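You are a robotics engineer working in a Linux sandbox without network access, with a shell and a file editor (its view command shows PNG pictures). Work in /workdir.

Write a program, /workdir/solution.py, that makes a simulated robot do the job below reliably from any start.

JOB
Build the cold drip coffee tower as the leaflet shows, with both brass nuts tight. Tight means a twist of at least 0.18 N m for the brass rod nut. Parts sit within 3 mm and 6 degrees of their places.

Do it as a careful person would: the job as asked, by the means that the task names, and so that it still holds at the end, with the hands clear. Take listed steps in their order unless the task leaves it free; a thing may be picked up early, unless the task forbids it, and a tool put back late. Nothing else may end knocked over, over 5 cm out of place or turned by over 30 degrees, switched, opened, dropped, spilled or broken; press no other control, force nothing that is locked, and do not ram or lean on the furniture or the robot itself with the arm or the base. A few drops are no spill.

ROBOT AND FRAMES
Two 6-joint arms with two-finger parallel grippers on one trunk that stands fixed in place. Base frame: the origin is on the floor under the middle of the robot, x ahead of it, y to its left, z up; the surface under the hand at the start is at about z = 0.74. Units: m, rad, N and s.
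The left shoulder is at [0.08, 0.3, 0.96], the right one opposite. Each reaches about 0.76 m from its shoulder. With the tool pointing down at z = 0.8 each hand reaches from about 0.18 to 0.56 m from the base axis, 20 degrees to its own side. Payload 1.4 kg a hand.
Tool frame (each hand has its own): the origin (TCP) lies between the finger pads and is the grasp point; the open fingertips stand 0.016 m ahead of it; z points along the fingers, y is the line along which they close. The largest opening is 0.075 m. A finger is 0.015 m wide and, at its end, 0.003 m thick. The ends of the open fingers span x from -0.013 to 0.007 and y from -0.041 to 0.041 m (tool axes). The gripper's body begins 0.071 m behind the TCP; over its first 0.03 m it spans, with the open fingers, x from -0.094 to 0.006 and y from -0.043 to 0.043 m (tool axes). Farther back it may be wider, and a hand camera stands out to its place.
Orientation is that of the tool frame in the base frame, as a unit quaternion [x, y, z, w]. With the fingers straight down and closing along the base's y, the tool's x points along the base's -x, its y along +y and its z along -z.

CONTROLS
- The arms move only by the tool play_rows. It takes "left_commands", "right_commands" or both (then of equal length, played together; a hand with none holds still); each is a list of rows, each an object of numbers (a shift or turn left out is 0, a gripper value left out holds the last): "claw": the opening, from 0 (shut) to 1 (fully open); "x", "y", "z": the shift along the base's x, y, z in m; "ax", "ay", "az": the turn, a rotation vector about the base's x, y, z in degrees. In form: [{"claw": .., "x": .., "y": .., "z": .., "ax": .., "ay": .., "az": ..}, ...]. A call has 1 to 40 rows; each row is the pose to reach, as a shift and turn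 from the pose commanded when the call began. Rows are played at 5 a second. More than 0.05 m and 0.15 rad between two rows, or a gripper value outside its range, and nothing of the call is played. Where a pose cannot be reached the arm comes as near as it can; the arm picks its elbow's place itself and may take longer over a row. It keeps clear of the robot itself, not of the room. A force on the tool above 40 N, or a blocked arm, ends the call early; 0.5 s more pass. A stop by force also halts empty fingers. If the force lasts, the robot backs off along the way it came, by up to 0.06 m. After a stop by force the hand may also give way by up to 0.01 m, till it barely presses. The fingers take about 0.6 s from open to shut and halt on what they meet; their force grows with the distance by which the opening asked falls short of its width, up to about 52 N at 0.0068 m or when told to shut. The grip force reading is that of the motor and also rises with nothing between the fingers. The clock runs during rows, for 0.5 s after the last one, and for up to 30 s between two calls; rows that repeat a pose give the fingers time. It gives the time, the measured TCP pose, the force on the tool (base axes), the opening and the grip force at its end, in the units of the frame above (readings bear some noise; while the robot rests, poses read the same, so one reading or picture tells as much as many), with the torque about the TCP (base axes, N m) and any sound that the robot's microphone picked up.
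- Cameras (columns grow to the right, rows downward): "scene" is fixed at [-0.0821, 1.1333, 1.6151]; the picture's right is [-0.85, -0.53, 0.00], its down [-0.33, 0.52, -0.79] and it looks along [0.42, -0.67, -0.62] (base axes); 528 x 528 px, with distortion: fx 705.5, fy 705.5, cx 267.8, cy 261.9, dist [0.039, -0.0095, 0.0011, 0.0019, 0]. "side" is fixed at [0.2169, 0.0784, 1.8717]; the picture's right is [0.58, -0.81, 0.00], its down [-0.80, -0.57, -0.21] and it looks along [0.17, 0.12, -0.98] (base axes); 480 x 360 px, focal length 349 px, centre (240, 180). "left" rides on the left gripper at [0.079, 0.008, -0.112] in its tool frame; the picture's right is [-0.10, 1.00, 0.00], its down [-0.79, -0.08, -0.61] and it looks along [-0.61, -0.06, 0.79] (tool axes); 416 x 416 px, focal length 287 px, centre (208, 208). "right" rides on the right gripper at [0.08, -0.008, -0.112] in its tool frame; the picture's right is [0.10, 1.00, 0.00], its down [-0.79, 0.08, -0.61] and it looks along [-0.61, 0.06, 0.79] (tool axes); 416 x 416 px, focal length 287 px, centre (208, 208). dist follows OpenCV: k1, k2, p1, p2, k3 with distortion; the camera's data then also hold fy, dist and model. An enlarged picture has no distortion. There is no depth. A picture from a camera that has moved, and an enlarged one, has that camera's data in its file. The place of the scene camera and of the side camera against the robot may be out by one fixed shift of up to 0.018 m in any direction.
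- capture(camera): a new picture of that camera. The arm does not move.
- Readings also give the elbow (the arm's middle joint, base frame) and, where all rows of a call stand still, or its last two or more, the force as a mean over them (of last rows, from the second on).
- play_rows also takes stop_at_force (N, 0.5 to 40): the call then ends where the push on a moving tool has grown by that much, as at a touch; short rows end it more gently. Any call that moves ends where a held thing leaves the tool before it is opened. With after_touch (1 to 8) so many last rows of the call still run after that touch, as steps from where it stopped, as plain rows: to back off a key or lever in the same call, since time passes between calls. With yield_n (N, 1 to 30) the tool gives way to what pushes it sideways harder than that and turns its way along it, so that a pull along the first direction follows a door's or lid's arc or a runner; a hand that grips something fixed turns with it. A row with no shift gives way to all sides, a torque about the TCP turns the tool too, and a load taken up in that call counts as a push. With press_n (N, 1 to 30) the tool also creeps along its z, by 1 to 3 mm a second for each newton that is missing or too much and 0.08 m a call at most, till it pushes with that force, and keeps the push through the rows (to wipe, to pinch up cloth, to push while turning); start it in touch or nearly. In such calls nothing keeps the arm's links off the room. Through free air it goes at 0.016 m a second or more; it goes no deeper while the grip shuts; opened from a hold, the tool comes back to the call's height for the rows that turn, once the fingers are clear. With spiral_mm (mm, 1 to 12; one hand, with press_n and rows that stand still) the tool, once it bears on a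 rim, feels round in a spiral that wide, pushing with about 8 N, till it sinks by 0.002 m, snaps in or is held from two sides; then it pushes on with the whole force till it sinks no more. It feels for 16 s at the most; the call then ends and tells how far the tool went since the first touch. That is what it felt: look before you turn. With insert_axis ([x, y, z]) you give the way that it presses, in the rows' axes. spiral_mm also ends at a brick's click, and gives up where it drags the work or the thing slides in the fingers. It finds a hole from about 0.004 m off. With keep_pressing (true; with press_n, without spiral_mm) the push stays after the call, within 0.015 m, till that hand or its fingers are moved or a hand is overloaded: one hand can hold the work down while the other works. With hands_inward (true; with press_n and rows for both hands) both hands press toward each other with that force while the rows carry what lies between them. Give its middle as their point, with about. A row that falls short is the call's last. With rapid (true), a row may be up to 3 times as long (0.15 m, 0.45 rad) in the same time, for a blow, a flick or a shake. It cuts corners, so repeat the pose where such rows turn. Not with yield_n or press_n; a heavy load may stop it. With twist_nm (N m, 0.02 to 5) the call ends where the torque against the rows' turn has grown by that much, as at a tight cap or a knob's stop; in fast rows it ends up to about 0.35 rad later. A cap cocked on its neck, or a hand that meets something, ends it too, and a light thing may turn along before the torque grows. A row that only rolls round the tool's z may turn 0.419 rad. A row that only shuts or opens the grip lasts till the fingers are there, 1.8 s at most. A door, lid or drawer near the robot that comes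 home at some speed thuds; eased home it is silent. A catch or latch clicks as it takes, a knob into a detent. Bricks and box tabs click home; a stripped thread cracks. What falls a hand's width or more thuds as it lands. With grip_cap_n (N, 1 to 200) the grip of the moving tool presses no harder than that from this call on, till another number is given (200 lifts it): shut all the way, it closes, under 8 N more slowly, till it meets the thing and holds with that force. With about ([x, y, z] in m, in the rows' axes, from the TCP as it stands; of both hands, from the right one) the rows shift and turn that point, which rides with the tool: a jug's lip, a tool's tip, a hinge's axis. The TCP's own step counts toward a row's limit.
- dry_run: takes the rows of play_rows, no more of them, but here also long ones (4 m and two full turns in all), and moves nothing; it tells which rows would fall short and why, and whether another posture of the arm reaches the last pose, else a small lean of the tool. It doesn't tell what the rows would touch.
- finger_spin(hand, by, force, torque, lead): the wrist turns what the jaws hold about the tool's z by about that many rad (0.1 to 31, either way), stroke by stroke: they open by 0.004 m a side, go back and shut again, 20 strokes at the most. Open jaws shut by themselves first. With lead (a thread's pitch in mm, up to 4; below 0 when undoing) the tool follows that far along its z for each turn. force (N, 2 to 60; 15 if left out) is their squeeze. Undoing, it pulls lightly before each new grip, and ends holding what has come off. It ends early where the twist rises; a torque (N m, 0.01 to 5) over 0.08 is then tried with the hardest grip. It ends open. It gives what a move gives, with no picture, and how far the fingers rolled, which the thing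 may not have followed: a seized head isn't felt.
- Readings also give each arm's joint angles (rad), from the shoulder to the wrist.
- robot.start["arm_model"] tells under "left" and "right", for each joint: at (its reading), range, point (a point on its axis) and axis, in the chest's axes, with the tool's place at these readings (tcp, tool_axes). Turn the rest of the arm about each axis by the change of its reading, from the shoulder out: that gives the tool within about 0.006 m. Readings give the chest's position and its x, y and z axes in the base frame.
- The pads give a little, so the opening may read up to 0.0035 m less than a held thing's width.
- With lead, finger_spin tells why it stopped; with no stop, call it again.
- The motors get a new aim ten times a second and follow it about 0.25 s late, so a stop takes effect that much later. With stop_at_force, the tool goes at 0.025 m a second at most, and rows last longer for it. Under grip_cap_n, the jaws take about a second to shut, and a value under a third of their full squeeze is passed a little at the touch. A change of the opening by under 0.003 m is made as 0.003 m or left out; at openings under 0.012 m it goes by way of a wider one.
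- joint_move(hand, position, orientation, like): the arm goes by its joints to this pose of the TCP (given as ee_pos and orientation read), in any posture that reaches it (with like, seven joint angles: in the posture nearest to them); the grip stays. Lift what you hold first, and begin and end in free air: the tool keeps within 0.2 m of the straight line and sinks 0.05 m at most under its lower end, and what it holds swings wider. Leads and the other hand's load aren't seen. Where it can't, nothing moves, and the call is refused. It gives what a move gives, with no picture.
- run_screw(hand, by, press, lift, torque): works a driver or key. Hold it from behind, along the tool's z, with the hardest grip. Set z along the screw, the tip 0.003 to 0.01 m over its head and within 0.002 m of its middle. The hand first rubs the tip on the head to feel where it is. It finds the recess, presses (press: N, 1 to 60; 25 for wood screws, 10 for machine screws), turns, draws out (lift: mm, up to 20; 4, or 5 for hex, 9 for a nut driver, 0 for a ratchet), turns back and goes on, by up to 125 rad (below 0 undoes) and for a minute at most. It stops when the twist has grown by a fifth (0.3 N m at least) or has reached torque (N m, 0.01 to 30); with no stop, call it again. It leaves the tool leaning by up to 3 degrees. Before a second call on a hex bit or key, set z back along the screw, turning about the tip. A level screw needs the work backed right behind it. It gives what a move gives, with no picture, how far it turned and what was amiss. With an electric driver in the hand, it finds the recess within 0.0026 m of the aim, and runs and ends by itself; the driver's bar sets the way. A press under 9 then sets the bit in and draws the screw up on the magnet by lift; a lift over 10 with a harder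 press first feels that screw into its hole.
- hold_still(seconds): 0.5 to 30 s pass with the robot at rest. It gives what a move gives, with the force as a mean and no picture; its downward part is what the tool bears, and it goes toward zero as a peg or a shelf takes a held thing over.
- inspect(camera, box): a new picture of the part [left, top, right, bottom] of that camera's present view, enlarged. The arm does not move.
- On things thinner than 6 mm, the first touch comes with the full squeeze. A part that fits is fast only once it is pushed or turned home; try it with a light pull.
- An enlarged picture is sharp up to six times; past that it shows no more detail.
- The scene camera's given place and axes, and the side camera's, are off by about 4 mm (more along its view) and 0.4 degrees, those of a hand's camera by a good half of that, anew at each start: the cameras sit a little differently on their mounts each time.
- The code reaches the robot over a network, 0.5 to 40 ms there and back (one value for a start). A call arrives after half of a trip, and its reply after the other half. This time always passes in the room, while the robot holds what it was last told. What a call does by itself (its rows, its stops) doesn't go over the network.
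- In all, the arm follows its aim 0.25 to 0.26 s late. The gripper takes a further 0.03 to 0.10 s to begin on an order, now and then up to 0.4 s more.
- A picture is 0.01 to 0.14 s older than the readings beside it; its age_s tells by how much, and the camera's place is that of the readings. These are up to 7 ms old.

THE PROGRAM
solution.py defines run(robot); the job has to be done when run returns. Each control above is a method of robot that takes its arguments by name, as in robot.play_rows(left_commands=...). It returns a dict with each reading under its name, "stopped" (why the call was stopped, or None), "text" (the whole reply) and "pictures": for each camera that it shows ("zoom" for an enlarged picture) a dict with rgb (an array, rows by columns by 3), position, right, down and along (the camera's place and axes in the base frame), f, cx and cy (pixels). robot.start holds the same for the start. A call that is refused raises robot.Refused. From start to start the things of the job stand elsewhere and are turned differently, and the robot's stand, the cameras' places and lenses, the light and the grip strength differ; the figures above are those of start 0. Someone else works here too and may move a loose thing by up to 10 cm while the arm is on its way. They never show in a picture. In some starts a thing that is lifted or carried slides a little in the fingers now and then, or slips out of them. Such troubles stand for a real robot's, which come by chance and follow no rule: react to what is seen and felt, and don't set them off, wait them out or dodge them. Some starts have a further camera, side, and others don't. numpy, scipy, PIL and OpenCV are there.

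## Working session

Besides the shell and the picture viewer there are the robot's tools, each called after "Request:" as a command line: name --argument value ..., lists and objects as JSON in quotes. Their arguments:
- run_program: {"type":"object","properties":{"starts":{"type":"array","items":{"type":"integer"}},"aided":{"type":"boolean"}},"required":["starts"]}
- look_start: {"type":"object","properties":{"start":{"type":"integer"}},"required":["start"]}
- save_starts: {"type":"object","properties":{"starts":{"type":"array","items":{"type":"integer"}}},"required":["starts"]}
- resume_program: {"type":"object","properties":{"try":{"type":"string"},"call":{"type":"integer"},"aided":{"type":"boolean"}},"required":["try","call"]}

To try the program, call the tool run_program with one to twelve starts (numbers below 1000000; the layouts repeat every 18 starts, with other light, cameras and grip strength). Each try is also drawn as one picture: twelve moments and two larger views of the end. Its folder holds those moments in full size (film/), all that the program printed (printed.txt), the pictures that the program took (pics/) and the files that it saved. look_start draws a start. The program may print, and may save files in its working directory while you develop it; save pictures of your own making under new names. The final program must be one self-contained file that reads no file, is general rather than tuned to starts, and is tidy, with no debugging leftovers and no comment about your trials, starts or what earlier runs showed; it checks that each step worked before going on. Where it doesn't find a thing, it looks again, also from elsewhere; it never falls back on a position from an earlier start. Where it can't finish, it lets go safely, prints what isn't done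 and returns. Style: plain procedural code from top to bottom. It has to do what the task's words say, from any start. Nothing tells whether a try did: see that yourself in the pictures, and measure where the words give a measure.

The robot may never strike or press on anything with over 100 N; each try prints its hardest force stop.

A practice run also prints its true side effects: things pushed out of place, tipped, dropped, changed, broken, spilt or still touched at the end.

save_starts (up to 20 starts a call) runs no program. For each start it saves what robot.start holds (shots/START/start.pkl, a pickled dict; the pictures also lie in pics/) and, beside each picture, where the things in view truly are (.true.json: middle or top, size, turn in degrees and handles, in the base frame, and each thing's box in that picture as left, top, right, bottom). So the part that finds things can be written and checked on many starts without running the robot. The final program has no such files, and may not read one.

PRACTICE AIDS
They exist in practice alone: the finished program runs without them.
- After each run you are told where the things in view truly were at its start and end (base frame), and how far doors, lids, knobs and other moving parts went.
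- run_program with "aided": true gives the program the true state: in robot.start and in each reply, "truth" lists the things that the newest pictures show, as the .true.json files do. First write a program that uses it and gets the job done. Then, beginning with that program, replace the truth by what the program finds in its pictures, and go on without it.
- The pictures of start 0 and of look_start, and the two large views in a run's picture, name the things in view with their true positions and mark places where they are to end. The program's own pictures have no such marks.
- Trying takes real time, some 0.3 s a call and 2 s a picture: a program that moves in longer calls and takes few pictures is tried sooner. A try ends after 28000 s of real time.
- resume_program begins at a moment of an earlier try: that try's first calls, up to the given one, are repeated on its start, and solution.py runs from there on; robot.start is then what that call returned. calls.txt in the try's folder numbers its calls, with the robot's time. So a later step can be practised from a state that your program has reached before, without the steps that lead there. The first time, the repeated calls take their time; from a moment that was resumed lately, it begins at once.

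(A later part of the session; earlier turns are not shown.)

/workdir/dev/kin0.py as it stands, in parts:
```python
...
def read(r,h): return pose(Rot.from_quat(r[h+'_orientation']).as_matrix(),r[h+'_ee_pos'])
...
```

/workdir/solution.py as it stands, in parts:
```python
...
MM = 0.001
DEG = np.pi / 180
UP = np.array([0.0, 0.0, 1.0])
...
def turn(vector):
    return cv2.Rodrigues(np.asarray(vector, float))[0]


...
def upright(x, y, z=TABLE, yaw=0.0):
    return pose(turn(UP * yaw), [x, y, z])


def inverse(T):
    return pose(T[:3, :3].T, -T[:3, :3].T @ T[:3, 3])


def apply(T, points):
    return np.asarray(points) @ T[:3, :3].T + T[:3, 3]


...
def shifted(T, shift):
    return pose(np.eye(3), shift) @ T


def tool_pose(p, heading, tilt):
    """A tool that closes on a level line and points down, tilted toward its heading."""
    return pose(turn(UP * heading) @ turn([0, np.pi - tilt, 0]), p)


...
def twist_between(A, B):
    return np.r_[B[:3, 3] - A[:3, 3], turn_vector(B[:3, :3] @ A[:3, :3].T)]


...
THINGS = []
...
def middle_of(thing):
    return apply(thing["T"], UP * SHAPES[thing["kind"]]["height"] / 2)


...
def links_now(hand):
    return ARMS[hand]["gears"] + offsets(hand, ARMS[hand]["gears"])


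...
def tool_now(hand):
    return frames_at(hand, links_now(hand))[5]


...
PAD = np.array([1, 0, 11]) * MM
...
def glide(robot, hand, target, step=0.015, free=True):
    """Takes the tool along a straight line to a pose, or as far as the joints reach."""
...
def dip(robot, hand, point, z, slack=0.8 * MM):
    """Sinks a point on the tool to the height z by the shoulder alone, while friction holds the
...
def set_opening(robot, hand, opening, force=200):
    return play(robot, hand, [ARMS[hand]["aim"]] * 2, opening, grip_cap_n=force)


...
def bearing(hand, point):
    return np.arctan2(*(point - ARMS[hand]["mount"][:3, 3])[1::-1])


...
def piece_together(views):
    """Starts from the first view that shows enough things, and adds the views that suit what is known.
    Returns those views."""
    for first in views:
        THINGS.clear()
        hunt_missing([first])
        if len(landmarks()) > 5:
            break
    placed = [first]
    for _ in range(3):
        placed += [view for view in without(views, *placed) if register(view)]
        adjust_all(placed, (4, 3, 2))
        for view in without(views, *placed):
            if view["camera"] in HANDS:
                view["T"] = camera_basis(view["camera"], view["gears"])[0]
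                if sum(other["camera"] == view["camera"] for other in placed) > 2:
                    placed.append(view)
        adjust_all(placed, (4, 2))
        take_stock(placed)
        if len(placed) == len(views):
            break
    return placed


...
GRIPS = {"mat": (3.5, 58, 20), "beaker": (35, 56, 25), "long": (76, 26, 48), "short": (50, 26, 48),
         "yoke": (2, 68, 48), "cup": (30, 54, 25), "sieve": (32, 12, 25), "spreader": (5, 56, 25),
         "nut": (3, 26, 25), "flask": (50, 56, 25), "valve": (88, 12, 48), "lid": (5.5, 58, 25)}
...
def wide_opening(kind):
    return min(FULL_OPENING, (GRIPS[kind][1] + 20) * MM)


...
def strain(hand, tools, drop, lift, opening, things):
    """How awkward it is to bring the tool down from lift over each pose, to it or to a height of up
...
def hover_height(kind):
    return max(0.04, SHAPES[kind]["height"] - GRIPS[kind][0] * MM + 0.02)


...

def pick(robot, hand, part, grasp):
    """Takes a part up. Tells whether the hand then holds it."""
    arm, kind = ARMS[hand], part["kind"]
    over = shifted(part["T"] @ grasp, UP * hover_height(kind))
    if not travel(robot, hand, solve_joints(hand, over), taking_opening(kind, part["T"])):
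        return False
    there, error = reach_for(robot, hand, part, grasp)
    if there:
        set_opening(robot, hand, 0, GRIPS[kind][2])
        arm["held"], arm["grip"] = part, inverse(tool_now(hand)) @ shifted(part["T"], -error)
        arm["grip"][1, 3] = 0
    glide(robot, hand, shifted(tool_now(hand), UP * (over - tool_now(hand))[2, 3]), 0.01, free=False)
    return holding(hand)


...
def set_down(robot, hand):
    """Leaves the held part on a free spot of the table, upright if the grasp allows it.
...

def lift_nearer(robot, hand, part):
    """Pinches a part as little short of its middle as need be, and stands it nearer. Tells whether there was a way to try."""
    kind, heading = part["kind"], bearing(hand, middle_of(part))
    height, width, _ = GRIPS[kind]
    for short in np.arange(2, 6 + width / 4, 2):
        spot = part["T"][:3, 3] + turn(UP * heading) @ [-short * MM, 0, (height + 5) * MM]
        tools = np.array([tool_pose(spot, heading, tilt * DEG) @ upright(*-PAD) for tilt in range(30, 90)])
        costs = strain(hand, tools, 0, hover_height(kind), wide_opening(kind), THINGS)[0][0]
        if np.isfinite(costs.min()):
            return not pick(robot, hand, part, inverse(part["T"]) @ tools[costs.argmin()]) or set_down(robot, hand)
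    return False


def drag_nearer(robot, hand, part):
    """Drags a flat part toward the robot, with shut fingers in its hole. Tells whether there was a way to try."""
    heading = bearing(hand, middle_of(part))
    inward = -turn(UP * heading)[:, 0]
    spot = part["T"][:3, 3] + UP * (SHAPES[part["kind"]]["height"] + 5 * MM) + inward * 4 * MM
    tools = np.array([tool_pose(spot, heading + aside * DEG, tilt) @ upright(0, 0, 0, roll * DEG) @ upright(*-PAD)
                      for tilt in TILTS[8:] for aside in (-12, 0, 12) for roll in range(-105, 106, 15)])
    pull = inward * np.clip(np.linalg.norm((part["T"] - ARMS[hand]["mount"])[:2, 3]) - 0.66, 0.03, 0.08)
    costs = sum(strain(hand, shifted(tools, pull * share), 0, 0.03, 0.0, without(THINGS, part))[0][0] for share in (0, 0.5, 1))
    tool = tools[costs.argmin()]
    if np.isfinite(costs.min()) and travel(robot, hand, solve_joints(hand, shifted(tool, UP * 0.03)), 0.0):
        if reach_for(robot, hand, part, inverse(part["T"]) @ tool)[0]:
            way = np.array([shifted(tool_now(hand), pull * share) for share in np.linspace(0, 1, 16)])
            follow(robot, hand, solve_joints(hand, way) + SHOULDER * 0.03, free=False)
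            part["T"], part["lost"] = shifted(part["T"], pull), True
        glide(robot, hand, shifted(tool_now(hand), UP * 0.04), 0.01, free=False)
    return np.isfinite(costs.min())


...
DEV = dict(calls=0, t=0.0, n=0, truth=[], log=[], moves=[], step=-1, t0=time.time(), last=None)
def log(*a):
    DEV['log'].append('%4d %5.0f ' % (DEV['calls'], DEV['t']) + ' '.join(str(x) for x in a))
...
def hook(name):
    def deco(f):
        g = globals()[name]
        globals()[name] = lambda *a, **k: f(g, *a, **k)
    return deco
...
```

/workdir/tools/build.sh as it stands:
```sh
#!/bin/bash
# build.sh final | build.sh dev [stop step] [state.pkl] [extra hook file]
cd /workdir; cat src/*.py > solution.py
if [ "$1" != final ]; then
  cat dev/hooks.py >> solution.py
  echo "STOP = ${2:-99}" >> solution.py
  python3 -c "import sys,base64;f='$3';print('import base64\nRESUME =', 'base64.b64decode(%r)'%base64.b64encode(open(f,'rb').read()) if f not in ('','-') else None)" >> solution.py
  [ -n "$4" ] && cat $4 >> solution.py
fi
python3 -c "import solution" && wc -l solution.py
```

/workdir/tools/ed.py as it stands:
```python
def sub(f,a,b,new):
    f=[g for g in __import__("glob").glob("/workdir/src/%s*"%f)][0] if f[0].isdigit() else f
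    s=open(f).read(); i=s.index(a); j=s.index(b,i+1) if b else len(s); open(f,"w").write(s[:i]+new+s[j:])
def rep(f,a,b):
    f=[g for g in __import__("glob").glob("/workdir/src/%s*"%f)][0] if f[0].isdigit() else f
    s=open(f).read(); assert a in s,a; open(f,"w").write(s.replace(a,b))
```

```bash
cd /workdir && for f in runs/02[4-9]_*/log.txt runs/030_*/log.txt; do grep -B14 "draw_nearer True" $f >/dev/null && { echo -n "$f: "; grep -E "plan .* None" $f | awk '{print $4,$5,$6}' | sort | uniq -c | tr '\n' ';'; echo; }; done; grep -n -A40 "DROP flask" runs/030_start116/log.txt | cut -c1-200 | head -70; cat dev/x_drop2.py
```

```text
runs/024_start51/log.txt:       1 mat [771.2 424.9;
runs/025_start69/log.txt:       1 mat [771.5 424.;
runs/026_start87/log.txt:       1 mat [771.3 421.3;
runs/029_start99/log.txt:       1 lid [787.9 203.2;
runs/030_start105/log.txt:       1 mat [772.3 423.5;      5 mat [796.3 428.8;      1 nut [722.4 135.3;
465:1072  1934 DROP flask [ 496.1  126.4 1101.4]
466-1073  1938 travel False
467-1073  1938 line_up False
468-1073  1938 put False
469-1074  1943 SOUND thud, thud
470-1074  1943 TEXT heard: thud, thud
471-1077  1943  found False [ 480.9  131.4 1140.5] [-0.3  0.1  0.9] 0.00
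472-1077  1943 find_again False
473-1096  1950  found False [ 480.9  131.4 1140.5] [-0.3  0.1  0.9] 0.00
474-1096  1950 find_again False
475-1103  1980 TEXT left hand out of reach, approached as far as the arm can: row 11 (row 11: the arm would meet the robot's body; short by 0.01 m and 0.052 rad)
476-1103  1980 travel False
477-1103  1980 look_at False
478-1111  1999  found False [ 480.9  131.4 1140.5] [-0.3  0.1  0.9] 0.00
479-1111  1999 find_again False
480-1124  2049  found False [ 480.9  131.4 1140.5] [-0.3  0.1  0.9] 0.00
481-1124  2049 find_again False
482-1124  2049  found False [ 480.9  131.4 1140.5] [-0.3  0.1  0.9] 0.00
483-1124  2049 find_again False
484-1124  2049 search_for False
485-1124  2049 RECOVER flask False [ 480.9  131.4 1140.5] 20 true [0.399, 0.416, 0.028] 90
486-1129  2085  refit flask 0 [  0.1   0.  174. ] lean [0. 0.] yaw -107.1 moved [0. 0. 0. 0. 0. 0.] le 0.00/1.0 [ 0.1 -0.2 -0.5] sc 0.00/1.0 [ 0.  -0.2 -0.3] si 0.00/1.0 [-0.   0.2 -0.1]
487-1131  2096 bring_observer False
488-1135  2096  refit flask 0 [ -0.2  -0.9 173.2] lean [ 1.7 -0.5] yaw -107.2 moved [ 1.4 -0.5 -0.8 -1.7  0.5  0. ] le 0.00/1.0 [-0.  -0.4 -0.5] ri 0.00/1.0 [-0.3 -0.3 -1.4] sc 0.00/1.0 [ 0.  -0.2 -0.
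489-1136  2106 bring_observer False
490-1140  2106  refit flask 0 [  0.3   0.5 174. ] lean [0. 0.] yaw -107.1 moved [0. 0. 0. 0. 0. 0.] le 0.00/1.0 [ 0.1 -0.6 -0.5] ri 0.00/1.0 [1.1 1.1 0.1] sc 0.00/0.3 [ 0.1 -0.2 -0.2] si 0.00/1.0 [-0.
491-1140  2106  TRUTH wooden yoke [0.454, 0.06, 0.925] [0.92, 0.93] 0 -91.0
492-1140  2106 seated False
493-1144  2125 end real 3546 cpu 355 mem 404
DROPS = np.random.default_rng()
@hook('pick')
def _(g, robot, hand, part, grasp):
    r = g(robot, hand, part, grasp); DEV['armed'] = r and DEV.get('drop'); return r
@hook('play')
def _(g, robot, hand, aims, opening=None, **k):
    if DEV.get('armed') and ARMS[hand]['held'] and len(aims) > 12:
        DEV['armed'] = DEV['drop'] = False; n = int(DROPS.integers(2, 7)); part = ARMS[hand]['held']
        g(robot, hand, aims[:n]); g(robot, hand, aims[n:n + 4], wide_opening(part['kind'])); log('DROP', part['kind'], part['T'][:3, 3] / MM); g(robot, hand, [ARMS[hand]['aim']] * 2, 0.0)
        return False
    return g(robot, hand, aims, opening, **k)
@hook('recover')
def _(g, robot, part):
    lost = part.get('lost'); r = g(robot, part)
    if lost:
        name = dict(long='long', short='short', mat='cork', lid='lid', flask='water').get(part['kind'], part['kind'])
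        for t in sorted([t for t in DEV['truth'] if name in t['name']], key=lambda t: np.linalg.norm(t['centre'] - middle_of(part)))[:1]: log('RECOVER', part['kind'], r, middle_of(part) / MM, round(lean_of(part['T']) / DEG), 'true', t['centre'], t['tilt'])
    return r
@hook('do_step')
def _(g, robot, kind, *a):
    DEV['drop'] = kind == 'flask' or (DEV['step'] == 11 and DROPS.random() < .6); return g(robot, kind, *a)
```

```bash
cd /workdir && cat > /tmp/e.py <<'E'
exec(open('tools/ed.py').read())
rep('80','''def pick(robot, hand, part, grasp):
    """Takes a part up. Tells whether the hand then holds it."""''','''def pick(robot, hand, part, grasp, stretch=None):
    """Takes a part up, if need be after stretching beyond the grasp as far as the arm goes.
    Tells whether the hand then holds it."""''')
rep('80','''    if there:
        set_opening(robot, hand, 0, GRIPS[kind][2])''','''    if there and stretch is not None:
        tool = tool_now(hand)
        glide(robot, hand, shifted(tool, stretch), 0.5 * MM, free=False)
        dip(robot, hand, PAD, apply(tool, PAD)[2])
    if there:
        set_opening(robot, hand, 0, GRIPS[kind][2])''')
sub('80','def lift_nearer','def drag_nearer','''def lift_nearer(robot, hand, part):
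    """Pinches a part as little short of its middle as need be, and stands it nearer. Tells whether there was a way to try."""
    kind, heading = part["kind"], bearing(hand, middle_of(part))
    height, width, _ = GRIPS[kind]
    for short in np.arange(4, 12 + width / 4, 2):
        stretch = turn(UP * heading)[:, 0] * short * MM
        spot = part["T"][:3, 3] + UP * (height + 5) * MM - stretch
        tools = np.array([tool_pose(spot, heading, tilt * DEG) @ upright(*-PAD) for tilt in np.arange(30, 90, 0.5)])
        costs = strain(hand, tools, 0, hover_height(kind), wide_opening(kind), THINGS)[0][0]
        if costs.min() < 5:
            return not pick(robot, hand, part, inverse(part["T"]) @ tools[costs.argmin()], stretch) or set_down(robot, hand)
    return False


''')
E
python3 /tmp/e.py; cat > dev/x_far.py <<'E'
@hook('glide')
def _(g, robot, hand, target, step=0.015, free=True):
    T = tool_now(hand); r = g(robot, hand, target, step, free)
    if step < MM: log(' STRETCH', r, twist_between(T, tool_now(hand)) / [MM, MM, MM, DEG, DEG, DEG], 'el %.2f' % links_now(hand)[2], DEV['last'][hand + '_force'])
    return r
E
tools/build.sh dev 1 - dev/x_far.py; tail -5 solution.py
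```

```text
2557 solution.py
@hook('glide')
def _(g, robot, hand, target, step=0.015, free=True):
    T = tool_now(hand); r = g(robot, hand, target, step, free)
    if step < MM: log(' STRETCH', r, twist_between(T, tool_now(hand)) / [MM, MM, MM, DEG, DEG, DEG], 'el %.2f' % links_now(hand)[2], DEV['last'][hand + '_force'])
    return r
```

Request:
run_program --starts '[105,141,159,177,195,213]' --aided true

```text
start 105: the program ran to its end; ended at 283 s after 141 calls; force stops 0; side effects: none; picture: runs/031_start105/film.png
truly, at the start (base frame, m): cork mat middle [0.77, 0.404, 0.744], turned -161.0 degrees; red banded beaker middle [0.677, -0.45, 0.772], turned -125.0 degrees; long wooden spindle middle [0.709, 0.175, 0.784], turned 0.0 degrees; short wooden spindle middle [0.535, 0.412, 0.771], turned 174.0 degrees; wooden yoke middle [0.593, 0.262, 0.745], turned 94.0 degrees; long wooden spindle middle [0.535, -0.334, 0.784], turned 172.0 degrees; short wooden spindle middle [0.46, -0.352, 0.771], turned 43.0 degrees; wooden yoke middle [0.643, -0.205, 0.745], turned 75.0 degrees; green banded grounds cup middle [0.485, -0.043, 0.768], turned -122.0 degrees; blue banded water flask middle [0.476, 0.093, 0.783], turned -175.0 degrees; steel stem sieve middle [0.472, -0.163, 0.761], turned -13.0 degrees; white drip spreader middle [0.473, -0.249, 0.747], turned 142.0 degrees; blue drip valve middle [0.567, -0.453, 0.792], turned 54.0 degrees; wooden flask lid middle [0.455, 0.281, 0.747], turned -123.0 degrees; brass rod nut middle [0.715, 0.119, 0.748], turned 5.0 degrees; brass rod nut middle [0.469, 0.167, 0.748], turned 84.0 degrees
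truly, at the end (base frame, m): cork mat middle [0.604, 0.01, 0.764], turned -176.0 degrees; red banded beaker middle [0.677, -0.45, 0.772], turned -125.0 degrees; long wooden spindle middle [0.709, 0.175, 0.784], turned 0.0 degrees; short wooden spindle middle [0.535, 0.412, 0.771], turned 174.0 degrees; wooden yoke middle [0.593, 0.262, 0.745], turned 94.0 degrees; long wooden spindle middle [0.535, -0.334, 0.784], turned 172.0 degrees; short wooden spindle middle [0.46, -0.352, 0.771], turned 43.0 degrees; wooden yoke middle [0.643, -0.205, 0.745], turned 75.0 degrees; green banded grounds cup middle [0.485, -0.043, 0.768], turned -122.0 degrees; blue banded water flask middle [0.476, 0.093, 0.783], turned -175.0 degrees; steel stem sieve middle [0.472, -0.163, 0.761], turned -13.0 degrees; white drip spreader middle [0.473, -0.249, 0.747], turned 142.0 degrees; blue drip valve middle [0.567, -0.453, 0.792], turned 54.0 degrees; wooden flask lid middle [0.455, 0.281, 0.747], turned -123.0 degrees; brass rod nut middle [0.715, 0.119, 0.748], turned 5.0 degrees; brass rod nut middle [0.469, 0.167, 0.748], turned 84.0 degrees
step 1  141   283 end real 536 cpu 155 mem 327

start 141: the program ran to its end; ended at 285 s after 142 calls; force stops 0; side effects: none; picture: runs/031_start141/film.png
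truly, at the start (base frame, m): cork mat middle [0.77, 0.404, 0.744], turned -161.0 degrees; red banded beaker middle [0.677, -0.45, 0.772], turned -125.0 degrees; long wooden spindle middle [0.709, 0.175, 0.784], turned 0.0 degrees; short wooden spindle middle [0.535, 0.412, 0.771], turned 174.0 degrees; wooden yoke middle [0.593, 0.262, 0.745], turned 94.0 degrees; long wooden spindle middle [0.535, -0.334, 0.784], turned 172.0 degrees; short wooden spindle middle [0.46, -0.352, 0.771], turned 43.0 degrees; wooden yoke middle [0.643, -0.205, 0.745], turned 75.0 degrees; green banded grounds cup middle [0.485, -0.043, 0.768], turned -122.0 degrees; blue banded water flask middle [0.476, 0.093, 0.783], turned -175.0 degrees; steel stem sieve middle [0.472, -0.163, 0.761], turned -13.0 degrees; white drip spreader middle [0.473, -0.249, 0.747], turned 142.0 degrees; blue drip valve middle [0.567, -0.453, 0.792], turned 54.0 degrees; wooden flask lid middle [0.455, 0.281, 0.747], turned -123.0 degrees; brass rod nut middle [0.715, 0.119, 0.748], turned 5.0 degrees; brass rod nut middle [0.469, 0.167, 0.748], turned 84.0 degrees
truly, at the end (base frame, m): cork mat middle [0.605, 0.009, 0.764], turned -171.0 degrees; red banded beaker middle [0.677, -0.45, 0.772], turned -125.0 degrees; long wooden spindle middle [0.709, 0.175, 0.784], turned 0.0 degrees; short wooden spindle middle [0.535, 0.412, 0.771], turned 174.0 degrees; wooden yoke middle [0.593, 0.262, 0.745], turned 94.0 degrees; long wooden spindle middle [0.535, -0.334, 0.784], turned 172.0 degrees; short wooden spindle middle [0.46, -0.352, 0.771], turned 43.0 degrees; wooden yoke middle [0.643, -0.205, 0.745], turned 75.0 degrees; green banded grounds cup middle [0.485, -0.043, 0.768], turned -122.0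 degrees; blue banded water flask middle [0.476, 0.093, 0.783], turned -175.0 degrees; steel stem sieve middle [0.472, -0.163, 0.761], turned -13.0 degrees; white drip spreader middle [0.473, -0.249, 0.747], turned 142.0 degrees; blue drip valve middle [0.567, -0.453, 0.792], turned 54.0 degrees; wooden flask lid middle [0.455, 0.281, 0.747], turned -123.0 degrees; brass rod nut middle [0.715, 0.119, 0.748], turned 5.0 degrees; brass rod nut middle [0.469, 0.167, 0.748], turned 84.0 degrees
step 1  142   285 end real 536 cpu 147 mem 329

start 159: the program ran to its end; ended at 285 s after 139 calls; force stops 0; side effects: none; picture: runs/031_start159/film.png
truly, at the start (base frame, m): cork mat middle [0.77, 0.404, 0.744], turned -161.0 degrees; red banded beaker middle [0.677, -0.45, 0.772], turned -125.0 degrees; long wooden spindle middle [0.709, 0.175, 0.784], turned 0.0 degrees; short wooden spindle middle [0.535, 0.412, 0.771], turned 174.0 degrees; wooden yoke middle [0.593, 0.262, 0.745], turned 94.0 degrees; long wooden spindle middle [0.535, -0.334, 0.784], turned 172.0 degrees; short wooden spindle middle [0.46, -0.352, 0.771], turned 43.0 degrees; wooden yoke middle [0.643, -0.205, 0.745], turned 75.0 degrees; green banded grounds cup middle [0.485, -0.043, 0.768], turned -122.0 degrees; blue banded water flask middle [0.476, 0.093, 0.783], turned -175.0 degrees; steel stem sieve middle [0.472, -0.163, 0.761], turned -13.0 degrees; white drip spreader middle [0.473, -0.249, 0.747], turned 142.0 degrees; blue drip valve middle [0.567, -0.453, 0.792], turned 54.0 degrees; wooden flask lid middle [0.455, 0.281, 0.747], turned -123.0 degrees; brass rod nut middle [0.715, 0.119, 0.748], turned 5.0 degrees; brass rod nut middle [0.469, 0.167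, 0.748], turned 84.0 degrees
truly, at the end (base frame, m): cork mat middle [0.605, 0.009, 0.764], turned -174.0 degrees; red banded beaker middle [0.677, -0.45, 0.772], turned -125.0 degrees; long wooden spindle middle [0.709, 0.175, 0.784], turned 0.0 degrees; short wooden spindle middle [0.535, 0.412, 0.771], turned 174.0 degrees; wooden yoke middle [0.593, 0.262, 0.745], turned 94.0 degrees; long wooden spindle middle [0.535, -0.334, 0.784], turned 172.0 degrees; short wooden spindle middle [0.46, -0.352, 0.771], turned 43.0 degrees; wooden yoke middle [0.643, -0.205, 0.745], turned 75.0 degrees; green banded grounds cup middle [0.485, -0.043, 0.768], turned -122.0 degrees; blue banded water flask middle [0.476, 0.093, 0.783], turned -175.0 degrees; steel stem sieve middle [0.472, -0.163, 0.761], turned -13.0 degrees; white drip spreader middle [0.473, -0.249, 0.747], turned 142.0 degrees; blue drip valve middle [0.567, -0.453, 0.792], turned 54.0 degrees; wooden flask lid middle [0.455, 0.281, 0.747], turned -123.0 degrees; brass rod nut middle [0.715, 0.119, 0.748], turned 5.0 degrees; brass rod nut middle [0.469, 0.167, 0.748], turned 84.0 degrees
step 1  139   285 end real 545 cpu 151 mem 329

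start 177: the program ran to its end; ended at 296 s after 156 calls; force stops 0; side effects: none; picture: runs/031_start177/film.png
truly, at the start (base frame, m): cork mat middle [0.77, 0.404, 0.744], turned -161.0 degrees; red banded beaker middle [0.677, -0.45, 0.772], turned -125.0 degrees; long wooden spindle middle [0.709, 0.175, 0.784], turned 0.0 degrees; short wooden spindle middle [0.535, 0.412, 0.771], turned 174.0 degrees; wooden yoke middle [0.593, 0.262, 0.745], turned 94.0 degrees; long wooden spindle middle [0.535, -0.334, 0.784], turned 172.0 degrees; short wooden spindle middle [0.46, -0.352, 0.771], turned 43.0 degrees; wooden yoke middle [0.643, -0.205, 0.745], turned 75.0 degrees; green banded grounds cup middle [0.485, -0.043, 0.768], turned -122.0 degrees; blue banded water flask middle [0.476, 0.093, 0.783], turned -175.0 degrees; steel stem sieve middle [0.472, -0.163, 0.761], turned -13.0 degrees; white drip spreader middle [0.473, -0.249, 0.747], turned 142.0 degrees; blue drip valve middle [0.567, -0.453, 0.792], turned 54.0 degrees; wooden flask lid middle [0.455, 0.281, 0.747], turned -123.0 degrees; brass rod nut middle [0.715, 0.119, 0.748], turned 5.0 degrees; brass rod nut middle [0.469, 0.167, 0.748], turned 84.0 degrees
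truly, at the end (base frame, m): cork mat middle [0.604, 0.01, 0.764], turned 161.0 degrees; red banded beaker middle [0.677, -0.45, 0.772], turned -125.0 degrees; long wooden spindle middle [0.709, 0.175, 0.784], turned 0.0 degrees; short wooden spindle middle [0.535, 0.412, 0.771], turned 174.0 degrees; wooden yoke middle [0.593, 0.262, 0.745], turned 94.0 degrees; long wooden spindle middle [0.535, -0.334, 0.784], turned 172.0 degrees; short wooden spindle middle [0.46, -0.352, 0.771], turned 43.0 degrees; wooden yoke middle [0.643, -0.205, 0.745], turned 75.0 degrees; green banded grounds cup middle [0.485, -0.043, 0.768], turned -122.0 degrees; blue banded water flask middle [0.476, 0.093, 0.783], turned -175.0 degrees; steel stem sieve middle [0.472, -0.163, 0.761], turned -13.0 degrees; white drip spreader middle [0.473, -0.249, 0.747], turned 142.0 degrees; blue drip valve middle [0.567, -0.453, 0.792], turned 54.0 degrees; wooden flask lid middle [0.455, 0.281, 0.747], turned -123.0 degrees; brass rod nut middle [0.715, 0.119, 0.748], turned 5.0 degrees; brass rod nut middle [0.469, 0.167, 0.748], turned 84.0 degrees
step 1  156   296 end real 619 cpu 205 mem 330

start 195: the program ran to its end; ended at 275 s after 136 calls; force stops 0; side effects: none; picture: runs/031_start195/film.png
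truly, at the start (base frame, m): cork mat middle [0.77, 0.404, 0.744], turned -161.0 degrees; red banded beaker middle [0.677, -0.45, 0.772], turned -125.0 degrees; long wooden spindle middle [0.709, 0.175, 0.784], turned 0.0 degrees; short wooden spindle middle [0.535, 0.412, 0.771], turned 174.0 degrees; wooden yoke middle [0.593, 0.262, 0.745], turned 94.0 degrees; long wooden spindle middle [0.535, -0.334, 0.784], turned 172.0 degrees; short wooden spindle middle [0.46, -0.352, 0.771], turned 43.0 degrees; wooden yoke middle [0.643, -0.205, 0.745], turned 75.0 degrees; green banded grounds cup middle [0.485, -0.043, 0.768], turned -122.0 degrees; blue banded water flask middle [0.476, 0.093, 0.783], turned -175.0 degrees; steel stem sieve middle [0.472, -0.163, 0.761], turned -13.0 degrees; white drip spreader middle [0.473, -0.249, 0.747], turned 142.0 degrees; blue drip valve middle [0.567, -0.453, 0.792], turned 54.0 degrees; wooden flask lid middle [0.455, 0.281, 0.747], turned -123.0 degrees; brass rod nut middle [0.715, 0.119, 0.748], turned 5.0 degrees; brass rod nut middle [0.469, 0.167, 0.748], turned 84.0 degrees
truly, at the end (base frame, m): cork mat middle [0.605, 0.009, 0.764], turned -171.0 degrees; red banded beaker middle [0.677, -0.45, 0.772], turned -125.0 degrees; long wooden spindle middle [0.709, 0.175, 0.784], turned 0.0 degrees; short wooden spindle middle [0.535, 0.412, 0.771], turned 174.0 degrees; wooden yoke middle [0.593, 0.262, 0.745], turned 94.0 degrees; long wooden spindle middle [0.535, -0.334, 0.784], turned 172.0 degrees; short wooden spindle middle [0.46, -0.352, 0.771], turned 43.0 degrees; wooden yoke middle [0.643, -0.205, 0.745], turned 75.0 degrees; green banded grounds cup middle [0.485, -0.043, 0.768], turned -122.0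 degrees; blue banded water flask middle [0.476, 0.093, 0.783], turned -175.0 degrees; steel stem sieve middle [0.472, -0.163, 0.761], turned -13.0 degrees; white drip spreader middle [0.473, -0.249, 0.747], turned 142.0 degrees; blue drip valve middle [0.567, -0.453, 0.792], turned 54.0 degrees; wooden flask lid middle [0.455, 0.281, 0.747], turned -123.0 degrees; brass rod nut middle [0.715, 0.119, 0.748], turned 5.0 degrees; brass rod nut middle [0.469, 0.167, 0.748], turned 84.0 degrees
step 1  136   275 end real 491 cpu 137 mem 329

start 213: the program ran to its end; ended at 275 s after 132 calls; force stops 0; side effects: none; picture: runs/031_start213/film.png
truly, at the start (base frame, m): cork mat middle [0.77, 0.404, 0.744], turned -161.0 degrees; red banded beaker middle [0.677, -0.449, 0.772], turned -125.0 degrees; long wooden spindle middle [0.709, 0.175, 0.784], turned 0.0 degrees; short wooden spindle middle [0.535, 0.412, 0.771], turned 174.0 degrees; wooden yoke middle [0.593, 0.262, 0.745], turned 94.0 degrees; long wooden spindle middle [0.535, -0.334, 0.784], turned 172.0 degrees; short wooden spindle middle [0.46, -0.352, 0.771], turned 43.0 degrees; wooden yoke middle [0.643, -0.205, 0.745], turned 75.0 degrees; green banded grounds cup middle [0.485, -0.043, 0.768], turned -122.0 degrees; blue banded water flask middle [0.476, 0.093, 0.783], turned -175.0 degrees; steel stem sieve middle [0.472, -0.163, 0.761], turned -13.0 degrees; white drip spreader middle [0.473, -0.249, 0.747], turned 142.0 degrees; blue drip valve middle [0.567, -0.453, 0.792], turned 54.0 degrees; wooden flask lid middle [0.455, 0.281, 0.747], turned -123.0 degrees; brass rod nut middle [0.715, 0.119, 0.748], turned 5.0 degrees; brass rod nut middle [0.469,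 0.168, 0.748], turned 84.0 degrees
truly, at the end (base frame, m): cork mat middle [0.604, 0.01, 0.764], turned -175.0 degrees; red banded beaker middle [0.677, -0.449, 0.772], turned -125.0 degrees; long wooden spindle middle [0.709, 0.175, 0.784], turned 0.0 degrees; short wooden spindle middle [0.535, 0.412, 0.771], turned 174.0 degrees; wooden yoke middle [0.593, 0.262, 0.745], turned 94.0 degrees; long wooden spindle middle [0.535, -0.334, 0.784], turned 172.0 degrees; short wooden spindle middle [0.46, -0.352, 0.771], turned 43.0 degrees; wooden yoke middle [0.643, -0.205, 0.745], turned 75.0 degrees; green banded grounds cup middle [0.485, -0.043, 0.768], turned -122.0 degrees; blue banded water flask middle [0.476, 0.093, 0.783], turned -175.0 degrees; steel stem sieve middle [0.472, -0.163, 0.761], turned -13.0 degrees; white drip spreader middle [0.473, -0.249, 0.747], turned 142.0 degrees; blue drip valve middle [0.567, -0.453, 0.792], turned 54.0 degrees; wooden flask lid middle [0.455, 0.281, 0.747], turned -123.0 degrees; brass rod nut middle [0.715, 0.119, 0.748], turned 5.0 degrees; brass rod nut middle [0.469, 0.168, 0.748], turned 84.0 degrees
step 1  132   275 end real 453 cpu 111 mem 330
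```

```bash
cd /workdir && for r in runs/031_*; do echo == $r; grep -B2 -A3 STRETCH $r/log.txt | cut -c1-140; grep -E "TEXT|STOPPED" $r/log.txt | cut -c1-150; done
```

```text
== runs/031_start105
  88   206  poise True 8 [-1.3 -0.7  0.  -0.   0.6 -0.1] h 9.3 el 0.65
  90   209  dip True 2 -1.7 dq [ 1 16  1 -2  0  0] lag [-2 33 -6  6  9 -8]
  91   214  STRETCH False [11.2  7.   2.6  0.1 -0.5  0.4] el 0.33 [2.1, 0.6, 3.8]
  95   219  dip True 4 0.6 dq [ -3  25 -40   9   0   0] lag [ -6  18  70 -11   9  -8]
  96   221  opening (0, 20) 0.056 16.7
  97   224 pick True
== runs/031_start141
  89   211  poise True 8 [ 1.1 -0.   0.   0.3 -0.1  0.1] h 2.8 el 0.67
  91   213  dip True 2 -1.1 dq [0 5 0 2 0 0] lag [-4 28 -1 11 -3 -8]
  92   218  STRETCH False [11.6  6.2  6.1  0.  -0.6  0.4] el 0.39 [-10.3, -0.6, 3.9]
  93   220  dip False 1 2.9 dq [  0  26 -41  16   0   0] lag [-11   9  29  -3  -3  -5]
  94   222  opening (0, 20) 0.0561 16.5
  95   224 pick True
== runs/031_start159
  82   202  poise True 1 [-0.9  0.7  0.   0.2  0.1 -0.2] h 6.5 el 0.67
  85   206  dip True 3 -2.1 dq [ 1 13  0 -2  2 -2] lag [ -8  35  -8  10 -12 -11]
  86   211  STRETCH False [14.   7.8  2.3  0.2 -1.4  0.5] el 0.34 [4.4, 1.8, 2.1]
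  87   212  dip True 1 0.8 dq [ -5 -28  63 -32   2  -2] lag [ -9  56 -23  46 -10  -5]
  88   215  opening (0, 20) 0.0559 16.3
  89   217 pick True
== runs/031_start177
  85   198  poise True 4 [-0.  -0.7  0.   0.4  0.1 -0.4] h 7.5 el 0.69
  88   202  dip True 3 -1.4 dq [ 1 14 -1 -1 -3  0] lag [ -5  32   2   8 -16  -7]
  89   207  STRETCH False [13.8  6.1 11.9  0.1 -1.2  0.2] el 0.44 [-7.6, -0.2, 2.3]
  93   212  dip False 4 2.5 dq [ -2  35 -37   7   0  -2] lag [ -9  36  -7  22 -17  -5]
  94   214  opening (0, 20) 0.056 16.2
  95   217 pick True
== runs/031_start195
  82   199  poise True 1 [-0.4  1.1  0.   0.3 -0.1 -0.1] h 10.5 el 0.65
  84   202  dip True 2 -1.9 dq [  1  24 -10   1   0  -2] lag [  4  30   0  13  11 -12]
  85   207  STRETCH False [ 9.6  6.4  2.1 -0.1 -0.5  0.4] el 0.35 [1.7, 0.0, 2.8]
  89   211  dip False 4 1.1 dq [ -1  -8  23 -18   5   2] lag [-2 51 12 13  2 -7]
  90   214  opening (0, 20) 0.056 16.2
  91   216 pick True
== runs/031_start213
  81   199  poise True 1 [-0.8 -0.4  0.   0.1  0.3 -0. ] h 7.3 el 0.65
  83   202  dip True 2 -1.1 dq [ 0 12  0  0  0  0] lag [ 5 31  2 -3 11  6]
  84   207  STRETCH False [ 8.4  4.8  1.3 -0.1 -0.1  0.1] el 0.42 [-3.5, -0.9, 2.7]
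  87   210  dip False 3 1.4 dq [  0  10 -18   4   0   0] lag [ -1  38 -14  20   4   6]
  88   212  opening (0, 20) 0.0559 15.9
  89   214 pick True
```

```bash
cd /workdir && cat > /tmp/e.py <<'E'
exec(open('tools/ed.py').read())
rep('80','''        dip(robot, hand, PAD, apply(tool, PAD)[2])
    if there:''','''        for _ in range(3):
            dip(robot, hand, PAD, apply(tool, PAD)[2])
    if there:''')
E
python3 /tmp/e.py; tools/build.sh dev; tail -30 solution.py | cut -c1-200; cat src/10_* src/85_* src/87_*
```

```text
2553 solution.py
    open('log.txt', 'w').write('\n'.join(DEV['log']) + '\n')
@hook('survey')
def _(g, robot):
    if RESUME:
        a, t, c, f, h, DEV['skip'], DEV['calls'] = pickle.loads(RESUME)
        ARMS.update(a); THINGS[:] = t; TABLE_TINT.update(c); FIXED_CAMERAS.update(f); HAND_LENSES.update(h); return True
    r = g(robot); dump('survey', DEV.pop('views'))
    for hand in HANDS: log('cal', hand, ARMS[hand]['calibration'] * SPREAD * 1e3)
    log('base', *[(t['T'][:2, 3] / MM, round(yaw_of(t['T']) / DEG, 1)) for t in THINGS if t['kind'] in ('base', 'leaflet')], list(FIXED_CAMERAS))
    checkpoint(); return r
@hook('clear_the_site')
def _(g, robot):
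    if DEV.get('skip', -1) < 0: g(robot)
@hook('do_step')
def _(g, robot, *a):
    DEV['step'] += 1
    if DEV['step'] <= DEV.get('skip', -1): return True
    if DEV['step'] >= STOP: raise SystemExit
    DEV['limit'] = DEV['calls'] + 900 * (time.time() - DEV['t0'] < 8000)
    log('==== STEP', DEV['step'], a, 'real %.0f' % (time.time() - DEV['t0'])); r = g(robot, *a); checkpoint(); return r
@hook('run')
def _(g, robot):
    try: g(Spy(robot))
    except SystemExit: pass
    except Exception: log(traceback.format_exc()); print(traceback.format_exc()[-150:])
    import resource; log('end real %.0f cpu %.0f mem %.0f' % (time.time() - DEV['t0'], time.process_time(), resource.getrusage(0).ru_maxrss / 1e3)); print('step', DEV['step'], DEV['log'][-1])
    open('log.txt', 'w').write('\n'.join(DEV['log']) + '\n'); pickle.dump(DEV['moves'], open('moves.pkl', 'wb'))
STOP = 99
import base64
RESUME = None
"""Builds the cold drip coffee tower with two soft, loosely calibrated arms."""
import cv2
import numpy as np
from scipy.spatial.transform import Rotation

HANDS = ("left", "right")
SIDE = {"left": 1, "right": -1}
OTHER = {"left": "right", "right": "left"}
TABLE = 0.74
MM = 0.001
DEG = np.pi / 180
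UP = np.array([0.0, 0.0, 1.0])
RANDOM = np.random.default_rng(1)


# ---------------------------------------------------------------- rigid poses

def turn(vector):
    return cv2.Rodrigues(np.asarray(vector, float))[0]


def turn_vector(R):
    return Rotation.from_matrix(R).as_rotvec()


def unit(v):
    return v / (np.linalg.norm(v, axis=-1, keepdims=True) + 1e-12)


def wrap(angle, period=2 * np.pi):
    return (angle + period / 2) % period - period / 2


def pose(R, p):
    T = np.eye(4)
    T[:3, :3] = R
    T[:3, 3] = p
    return T


def upright(x, y, z=TABLE, yaw=0.0):
    return pose(turn(UP * yaw), [x, y, z])


def inverse(T):
    return pose(T[:3, :3].T, -T[:3, :3].T @ T[:3, 3])


def apply(T, points):
    return np.asarray(points) @ T[:3, :3].T + T[:3, 3]


def apply_each(poses, points):
    return points @ np.swapaxes(poses[..., :3, :3], -1, -2) + poses[..., None, :3, 3]


def shifted(T, shift):
    return pose(np.eye(3), shift) @ T


def tool_pose(p, heading, tilt):
    """A tool that closes on a level line and points down, tilted toward its heading."""
    return pose(turn(UP * heading) @ turn([0, np.pi - tilt, 0]), p)


def twisted(T, twist):
    """The pose shifted by twist[:3] and turned about its own origin by twist[3:]."""
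    return pose(turn(twist[3:]) @ T[:3, :3], T[:3, 3] + twist[:3])


def twist_between(A, B):
    return np.r_[B[:3, 3] - A[:3, 3], turn_vector(B[:3, :3] @ A[:3, :3].T)]


def yaw_of(T):
    return np.arctan2(T[1, 0], T[0, 0])


def lean_of(T):
    return np.arccos(np.clip(T[2, 2], -1, 1))


# ---------------------------------------------------------------- the nuts

PITCH = 1.25 * MM
NUT_HOME = 190 * MM
FIRST_TURN = 48 * DEG
LAG_SCATTER = np.array([5, 8, 12, 12, 5, 4]) * 1e-3
# Well over the 0.18 N m asked for, and short of the twist that would turn the tower on the table.
TIGHT = 0.26


def swivel(robot, hand, centre, tool, start, end, free=False):
    """Swings a tool pose round the upright axis through centre, from one angle to another.
    Returns the clockwise twist that the hand then exerts: the mean of its reading and what its joints' lag tells."""
    angles = np.linspace(start, end, int(abs(end - start) / 0.1) + 2)[1:]
    path = solve_joints(hand, np.array([upright(*centre, a) @ upright(*-centre) @ tool for a in angles]))
    forget_friction(hand)
    if not follow(robot, hand, path, free=free):
        return 0.0
    J = jacobian(frames_at(hand, links_now(hand)), centre)[[0, 1, 2, 5]] / (STIFFNESS * LAG_SCATTER)
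    load = np.linalg.lstsq(J.T, (links_now(hand) - path[-1]) / LAG_SCATTER, rcond=None)[0]
    return (load[3] + ARMS[hand]["torque"][2]) / 2


def start_thread(robot, hand, place):
    """Gives the held nut its first turn, if it is seen to sit on the rod's tip; one that still rides high
    is eased toward the rod's axis meanwhile. Tells whether it is seen to have sunk onto the thread."""
    nut = ARMS[hand]["held"]
    seen, miss = sight_load(robot, hand, middle_of(nut)), (pose_of(place) - nut["T"])[:3, 3]
    if not seen or np.linalg.norm(miss) > 3.5 * MM:
        return False
    high = np.linalg.norm(miss) > 2 * MM
    shift = miss * high - 1.5 * MM * UP
    swivel(robot, hand, middle_of(nut) + shift, shifted(tool_now(hand), shift), 0, -place["turn"])
    if high:
        seen, miss = sight_load(robot, hand, middle_of(nut)), (pose_of(place) - nut["T"])[:3, 3]
    return seen > 0 and np.linalg.norm(miss) <= 2 * MM


def plan_strokes(nut):
    """The hand, first grasp and angle of the longest clockwise stroke that can be made with ease."""
    costs = {hand: strain_at(hand, nut, nut["T"], 0, 0.025, wide_opening("nut")) + TILTS[:, None] ** 2 for hand in HANDS}
    plans = []
    for hand in HANDS:
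        for angle in np.array([120, 96, 72, 48, 30]) * DEG:
            total = over_stroke(costs[hand], angle) + 3 / angle
            plans.append((total.min(), hand, grasps("nut").reshape(-1, 4, 4)[total.argmin()], angle))
    cost, *plan = min(plans, key=lambda plan: plan[0])
    return plan if np.isfinite(cost) else None


def stroke(robot, hand, centre, tool, angle, longest, twists):
    """Turns the gripped nut by up to the angle, in steps that shorten as its twist grows over that of the
    first steps, till it is tight or the fingers begin to roll off it. Notes each step's twist.
    Returns the angle turned and the most that the twist grew."""
    turned = grown = peak = 0.0
    while turned < angle - DEG and ARMS[hand]["opening"] > 0.02 and grown < TIGHT and (peak < 0.15 or grown > peak - 0.03):
        step = min(longest if grown < 0.05 else max(TIGHT + 0.04 - grown, 3 * DEG), angle - turned)
        twists.append(swivel(robot, hand, centre, tool, -turned, -turned - step))
        turned += step
        grown = twists[-1] - np.clip(np.median(twists[:24]), 0.03, 0.14)
        peak = max(peak, grown)
    return turned, peak


def tighten(robot, nut):
    """Runs a nut down its rod stroke by stroke. Tells whether it ended tight and is seen to be home."""
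    plan = plan_strokes(nut)
    if plan is None:
        return False
    hand, grasp, angle = plan
    opening, twists, peaks, tight = wide_opening("nut"), nut.setdefault("twists", []), np.zeros(5), False
    park(robot, OTHER[hand], middle_of(nut)[None])
    if not travel(robot, hand, solve_joints(hand, shifted(nut["T"] @ grasp, UP * 0.025)), opening):
        return False
    for count in range(int(9 * 2 * np.pi / angle)):
        # A stroke under load may have shifted the tower.
        if count % 4 == 0 or peaks[-1] > 0.1:
            views = watch(robot, nut, middle_of(nut), 0.11)
            refit(views, nut, loosen(nut, 0.5), 0.6 + 4 * peaks[-1])
            error = arm_error(views, hand, middle_of(nut))
        nut["T"] = the("base")["T"] @ nut["seat"]
        centre, tool = middle_of(nut) - error, shifted(nut["T"] @ grasp, -error)
        for _ in range(3):
            if np.linalg.norm(apply(tool_now(hand), PAD) - apply(tool, PAD)) > 2.5 * MM:
                glide(robot, hand, tool)
        far = nut["seat"][2, 3] > NUT_HOME + 1.2 * PITCH
        set_opening(robot, hand, 0, 36 if far else 200)
        longest = 10 * DEG if peaks[-1] > 0.2 else angle if far else 18 * DEG
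        turned, peak = stroke(robot, hand, centre, tool, angle, longest, twists)
        peaks = np.r_[peaks[1:], peak]
        # Weak fingers roll off the nut again and again, a little short of the twist aimed at.
        tight = peaks[-2:].min() > TIGHT or np.median(peaks) > 0.8 * TIGHT
        nut["seat"] = upright(*nut["seat"][:2, 3], max(NUT_HOME, nut["seat"][2, 3] - PITCH * turned / (2 * np.pi)))
        ease_off(robot, hand, opening)
        if tight or not turned or peaks.min() > 0.15:
            break
        swivel(robot, hand, centre, shifted(tool, UP * 5 * MM * (peak > 0.15)), -turned, 0, free=True)
    glide(robot, hand, shifted(tool_now(hand), UP * 0.025))
    home = {"on": the("base"), "seat": upright(*nut.pop("seat")[:2, 3], NUT_HOME), "leeway": MM}
    if seated(robot, hand, nut, home):
        nut["seat"] = home["seat"]
    return tight and "seat" in nut


# ---------------------------------------------------------------- the last check

SWING = np.eye(6)[4]
# For each vessel: how far the work on the tower may have made it creep (what it carries has some play
# of its own), and how high over its foot it is nudged back (mm).
NUDGES = {"flask": (1.8, 35), "cup": (1.8, 35), "beaker": (2.3, 20)}


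def off_centre(robot, part):
    """Measures by how much a part of the tower is seen to stand aside of its place."""
    seat = part.pop("seat")
    sides = examine(robot, part, middle_of(part), 0.6)[1]
    part["seat"] = seat
    return (part["T"] - the("base")["T"] @ seat)[:3, 3] * [1, 1, 0] * (sides > 0)


def plan_nudge(part, offset):
    """The hand, the side of a vessel that its shut fingers are to push, the posture to start from, and the swing
    of the wrist that pushes by a millimetre. None if the side to which the vessel is off can't be reached."""
    turns = np.array([tool_pose(np.zeros(3), heading * DEG, tilt * DEG) @ upright(0, 0, -14 * MM, roll * DEG)
                      for heading in range(-120, 121, 12) for tilt in range(40, 90, 10) for roll in range(-90, 91, 30)])
    centre, plans = part["T"][:3, 3] + UP * NUDGES[part["kind"]][1] * MM, [(np.inf,)]
    for aside in np.array([0, -20, 20, -40, 40, -55, 55]) * DEG:
        side = turn(UP * aside) @ unit(offset)
        tools = shifted(turns, centre + side * (SHAPES[part["kind"]]["radius"] + 3 * MM))
        for hand in HANDS:
            links = solve_joints(hand, tools)
            lever = (tools - frames_at(hand, links + 0.01 * SWING)[:, 5])[:, :3, 3] @ side / 0.01
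            good = (joint_room(hand, links) > 0.15) & (links[:, 2] > STEADY_ELBOW) & (np.abs(lever) > 0.1)
            if good.any():
                links, steps = links[good], SWING * MM / lever[good, None]
                free = np.minimum(clearance(hand, links - 10 * steps, 0.0, THINGS),
                                  clearance(hand, links + 3 * steps, 0.0, without(THINGS, part)))
                costs = 0.4 / np.abs(lever[good]) + np.linalg.norm(offset) * abs(np.sin(aside)) / MM
                costs += np.where(free > 5 * MM, 0.012 / free.clip(MM), np.inf)
                best = costs.argmin()
                plans.append((costs[best], hand, side, links[best] - 10 * steps[best], steps[best]))
    cost, *plan = min(plans, key=lambda plan: plan[0])
    return plan if np.isfinite(cost) else None


def nudge(robot, part, hand, side, start, step):
    """Pushes a vessel from one side till it is seen to stand in the middle. The wrist's swing is soft and steady."""
    arm = ARMS[hand]
    if not (park(robot, OTHER[hand], middle_of(part)[None]) and travel(robot, hand, start, 0.0)):
        return
    bring_observer(robot, hand, middle_of(part), 0)
    follow(robot, hand, [links_now(hand) + 2 * step])
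    for _ in range(24):
        strained = abs(arm["aim"] - arm["gears"]) @ SWING > 0.08
        if strained or off_centre(robot, part) @ side < 0.7 * MM or not play(robot, hand, [arm["aim"] + step]):
            break
    follow(robot, hand, [links_now(hand) - 8 * step], free=False)
    back_out(robot, hand)


def recentre(robot, part):
    """Nudges a vessel back that has crept off its place. Tells whether it ends within 3 mm of it."""
    for attempt in range(3):
        for hand in HANDS:
            look_at(robot, hand, middle_of(part), -0.6 * SIDE[hand], 0.3)
        offset = off_centre(robot, part)
        plan = attempt < 2 and np.linalg.norm(offset) > NUDGES[part["kind"]][0] * MM and plan_nudge(part, offset)
        if not plan:
            break
        nudge(robot, part, *plan)
    return np.linalg.norm(offset) < 3 * MM
```

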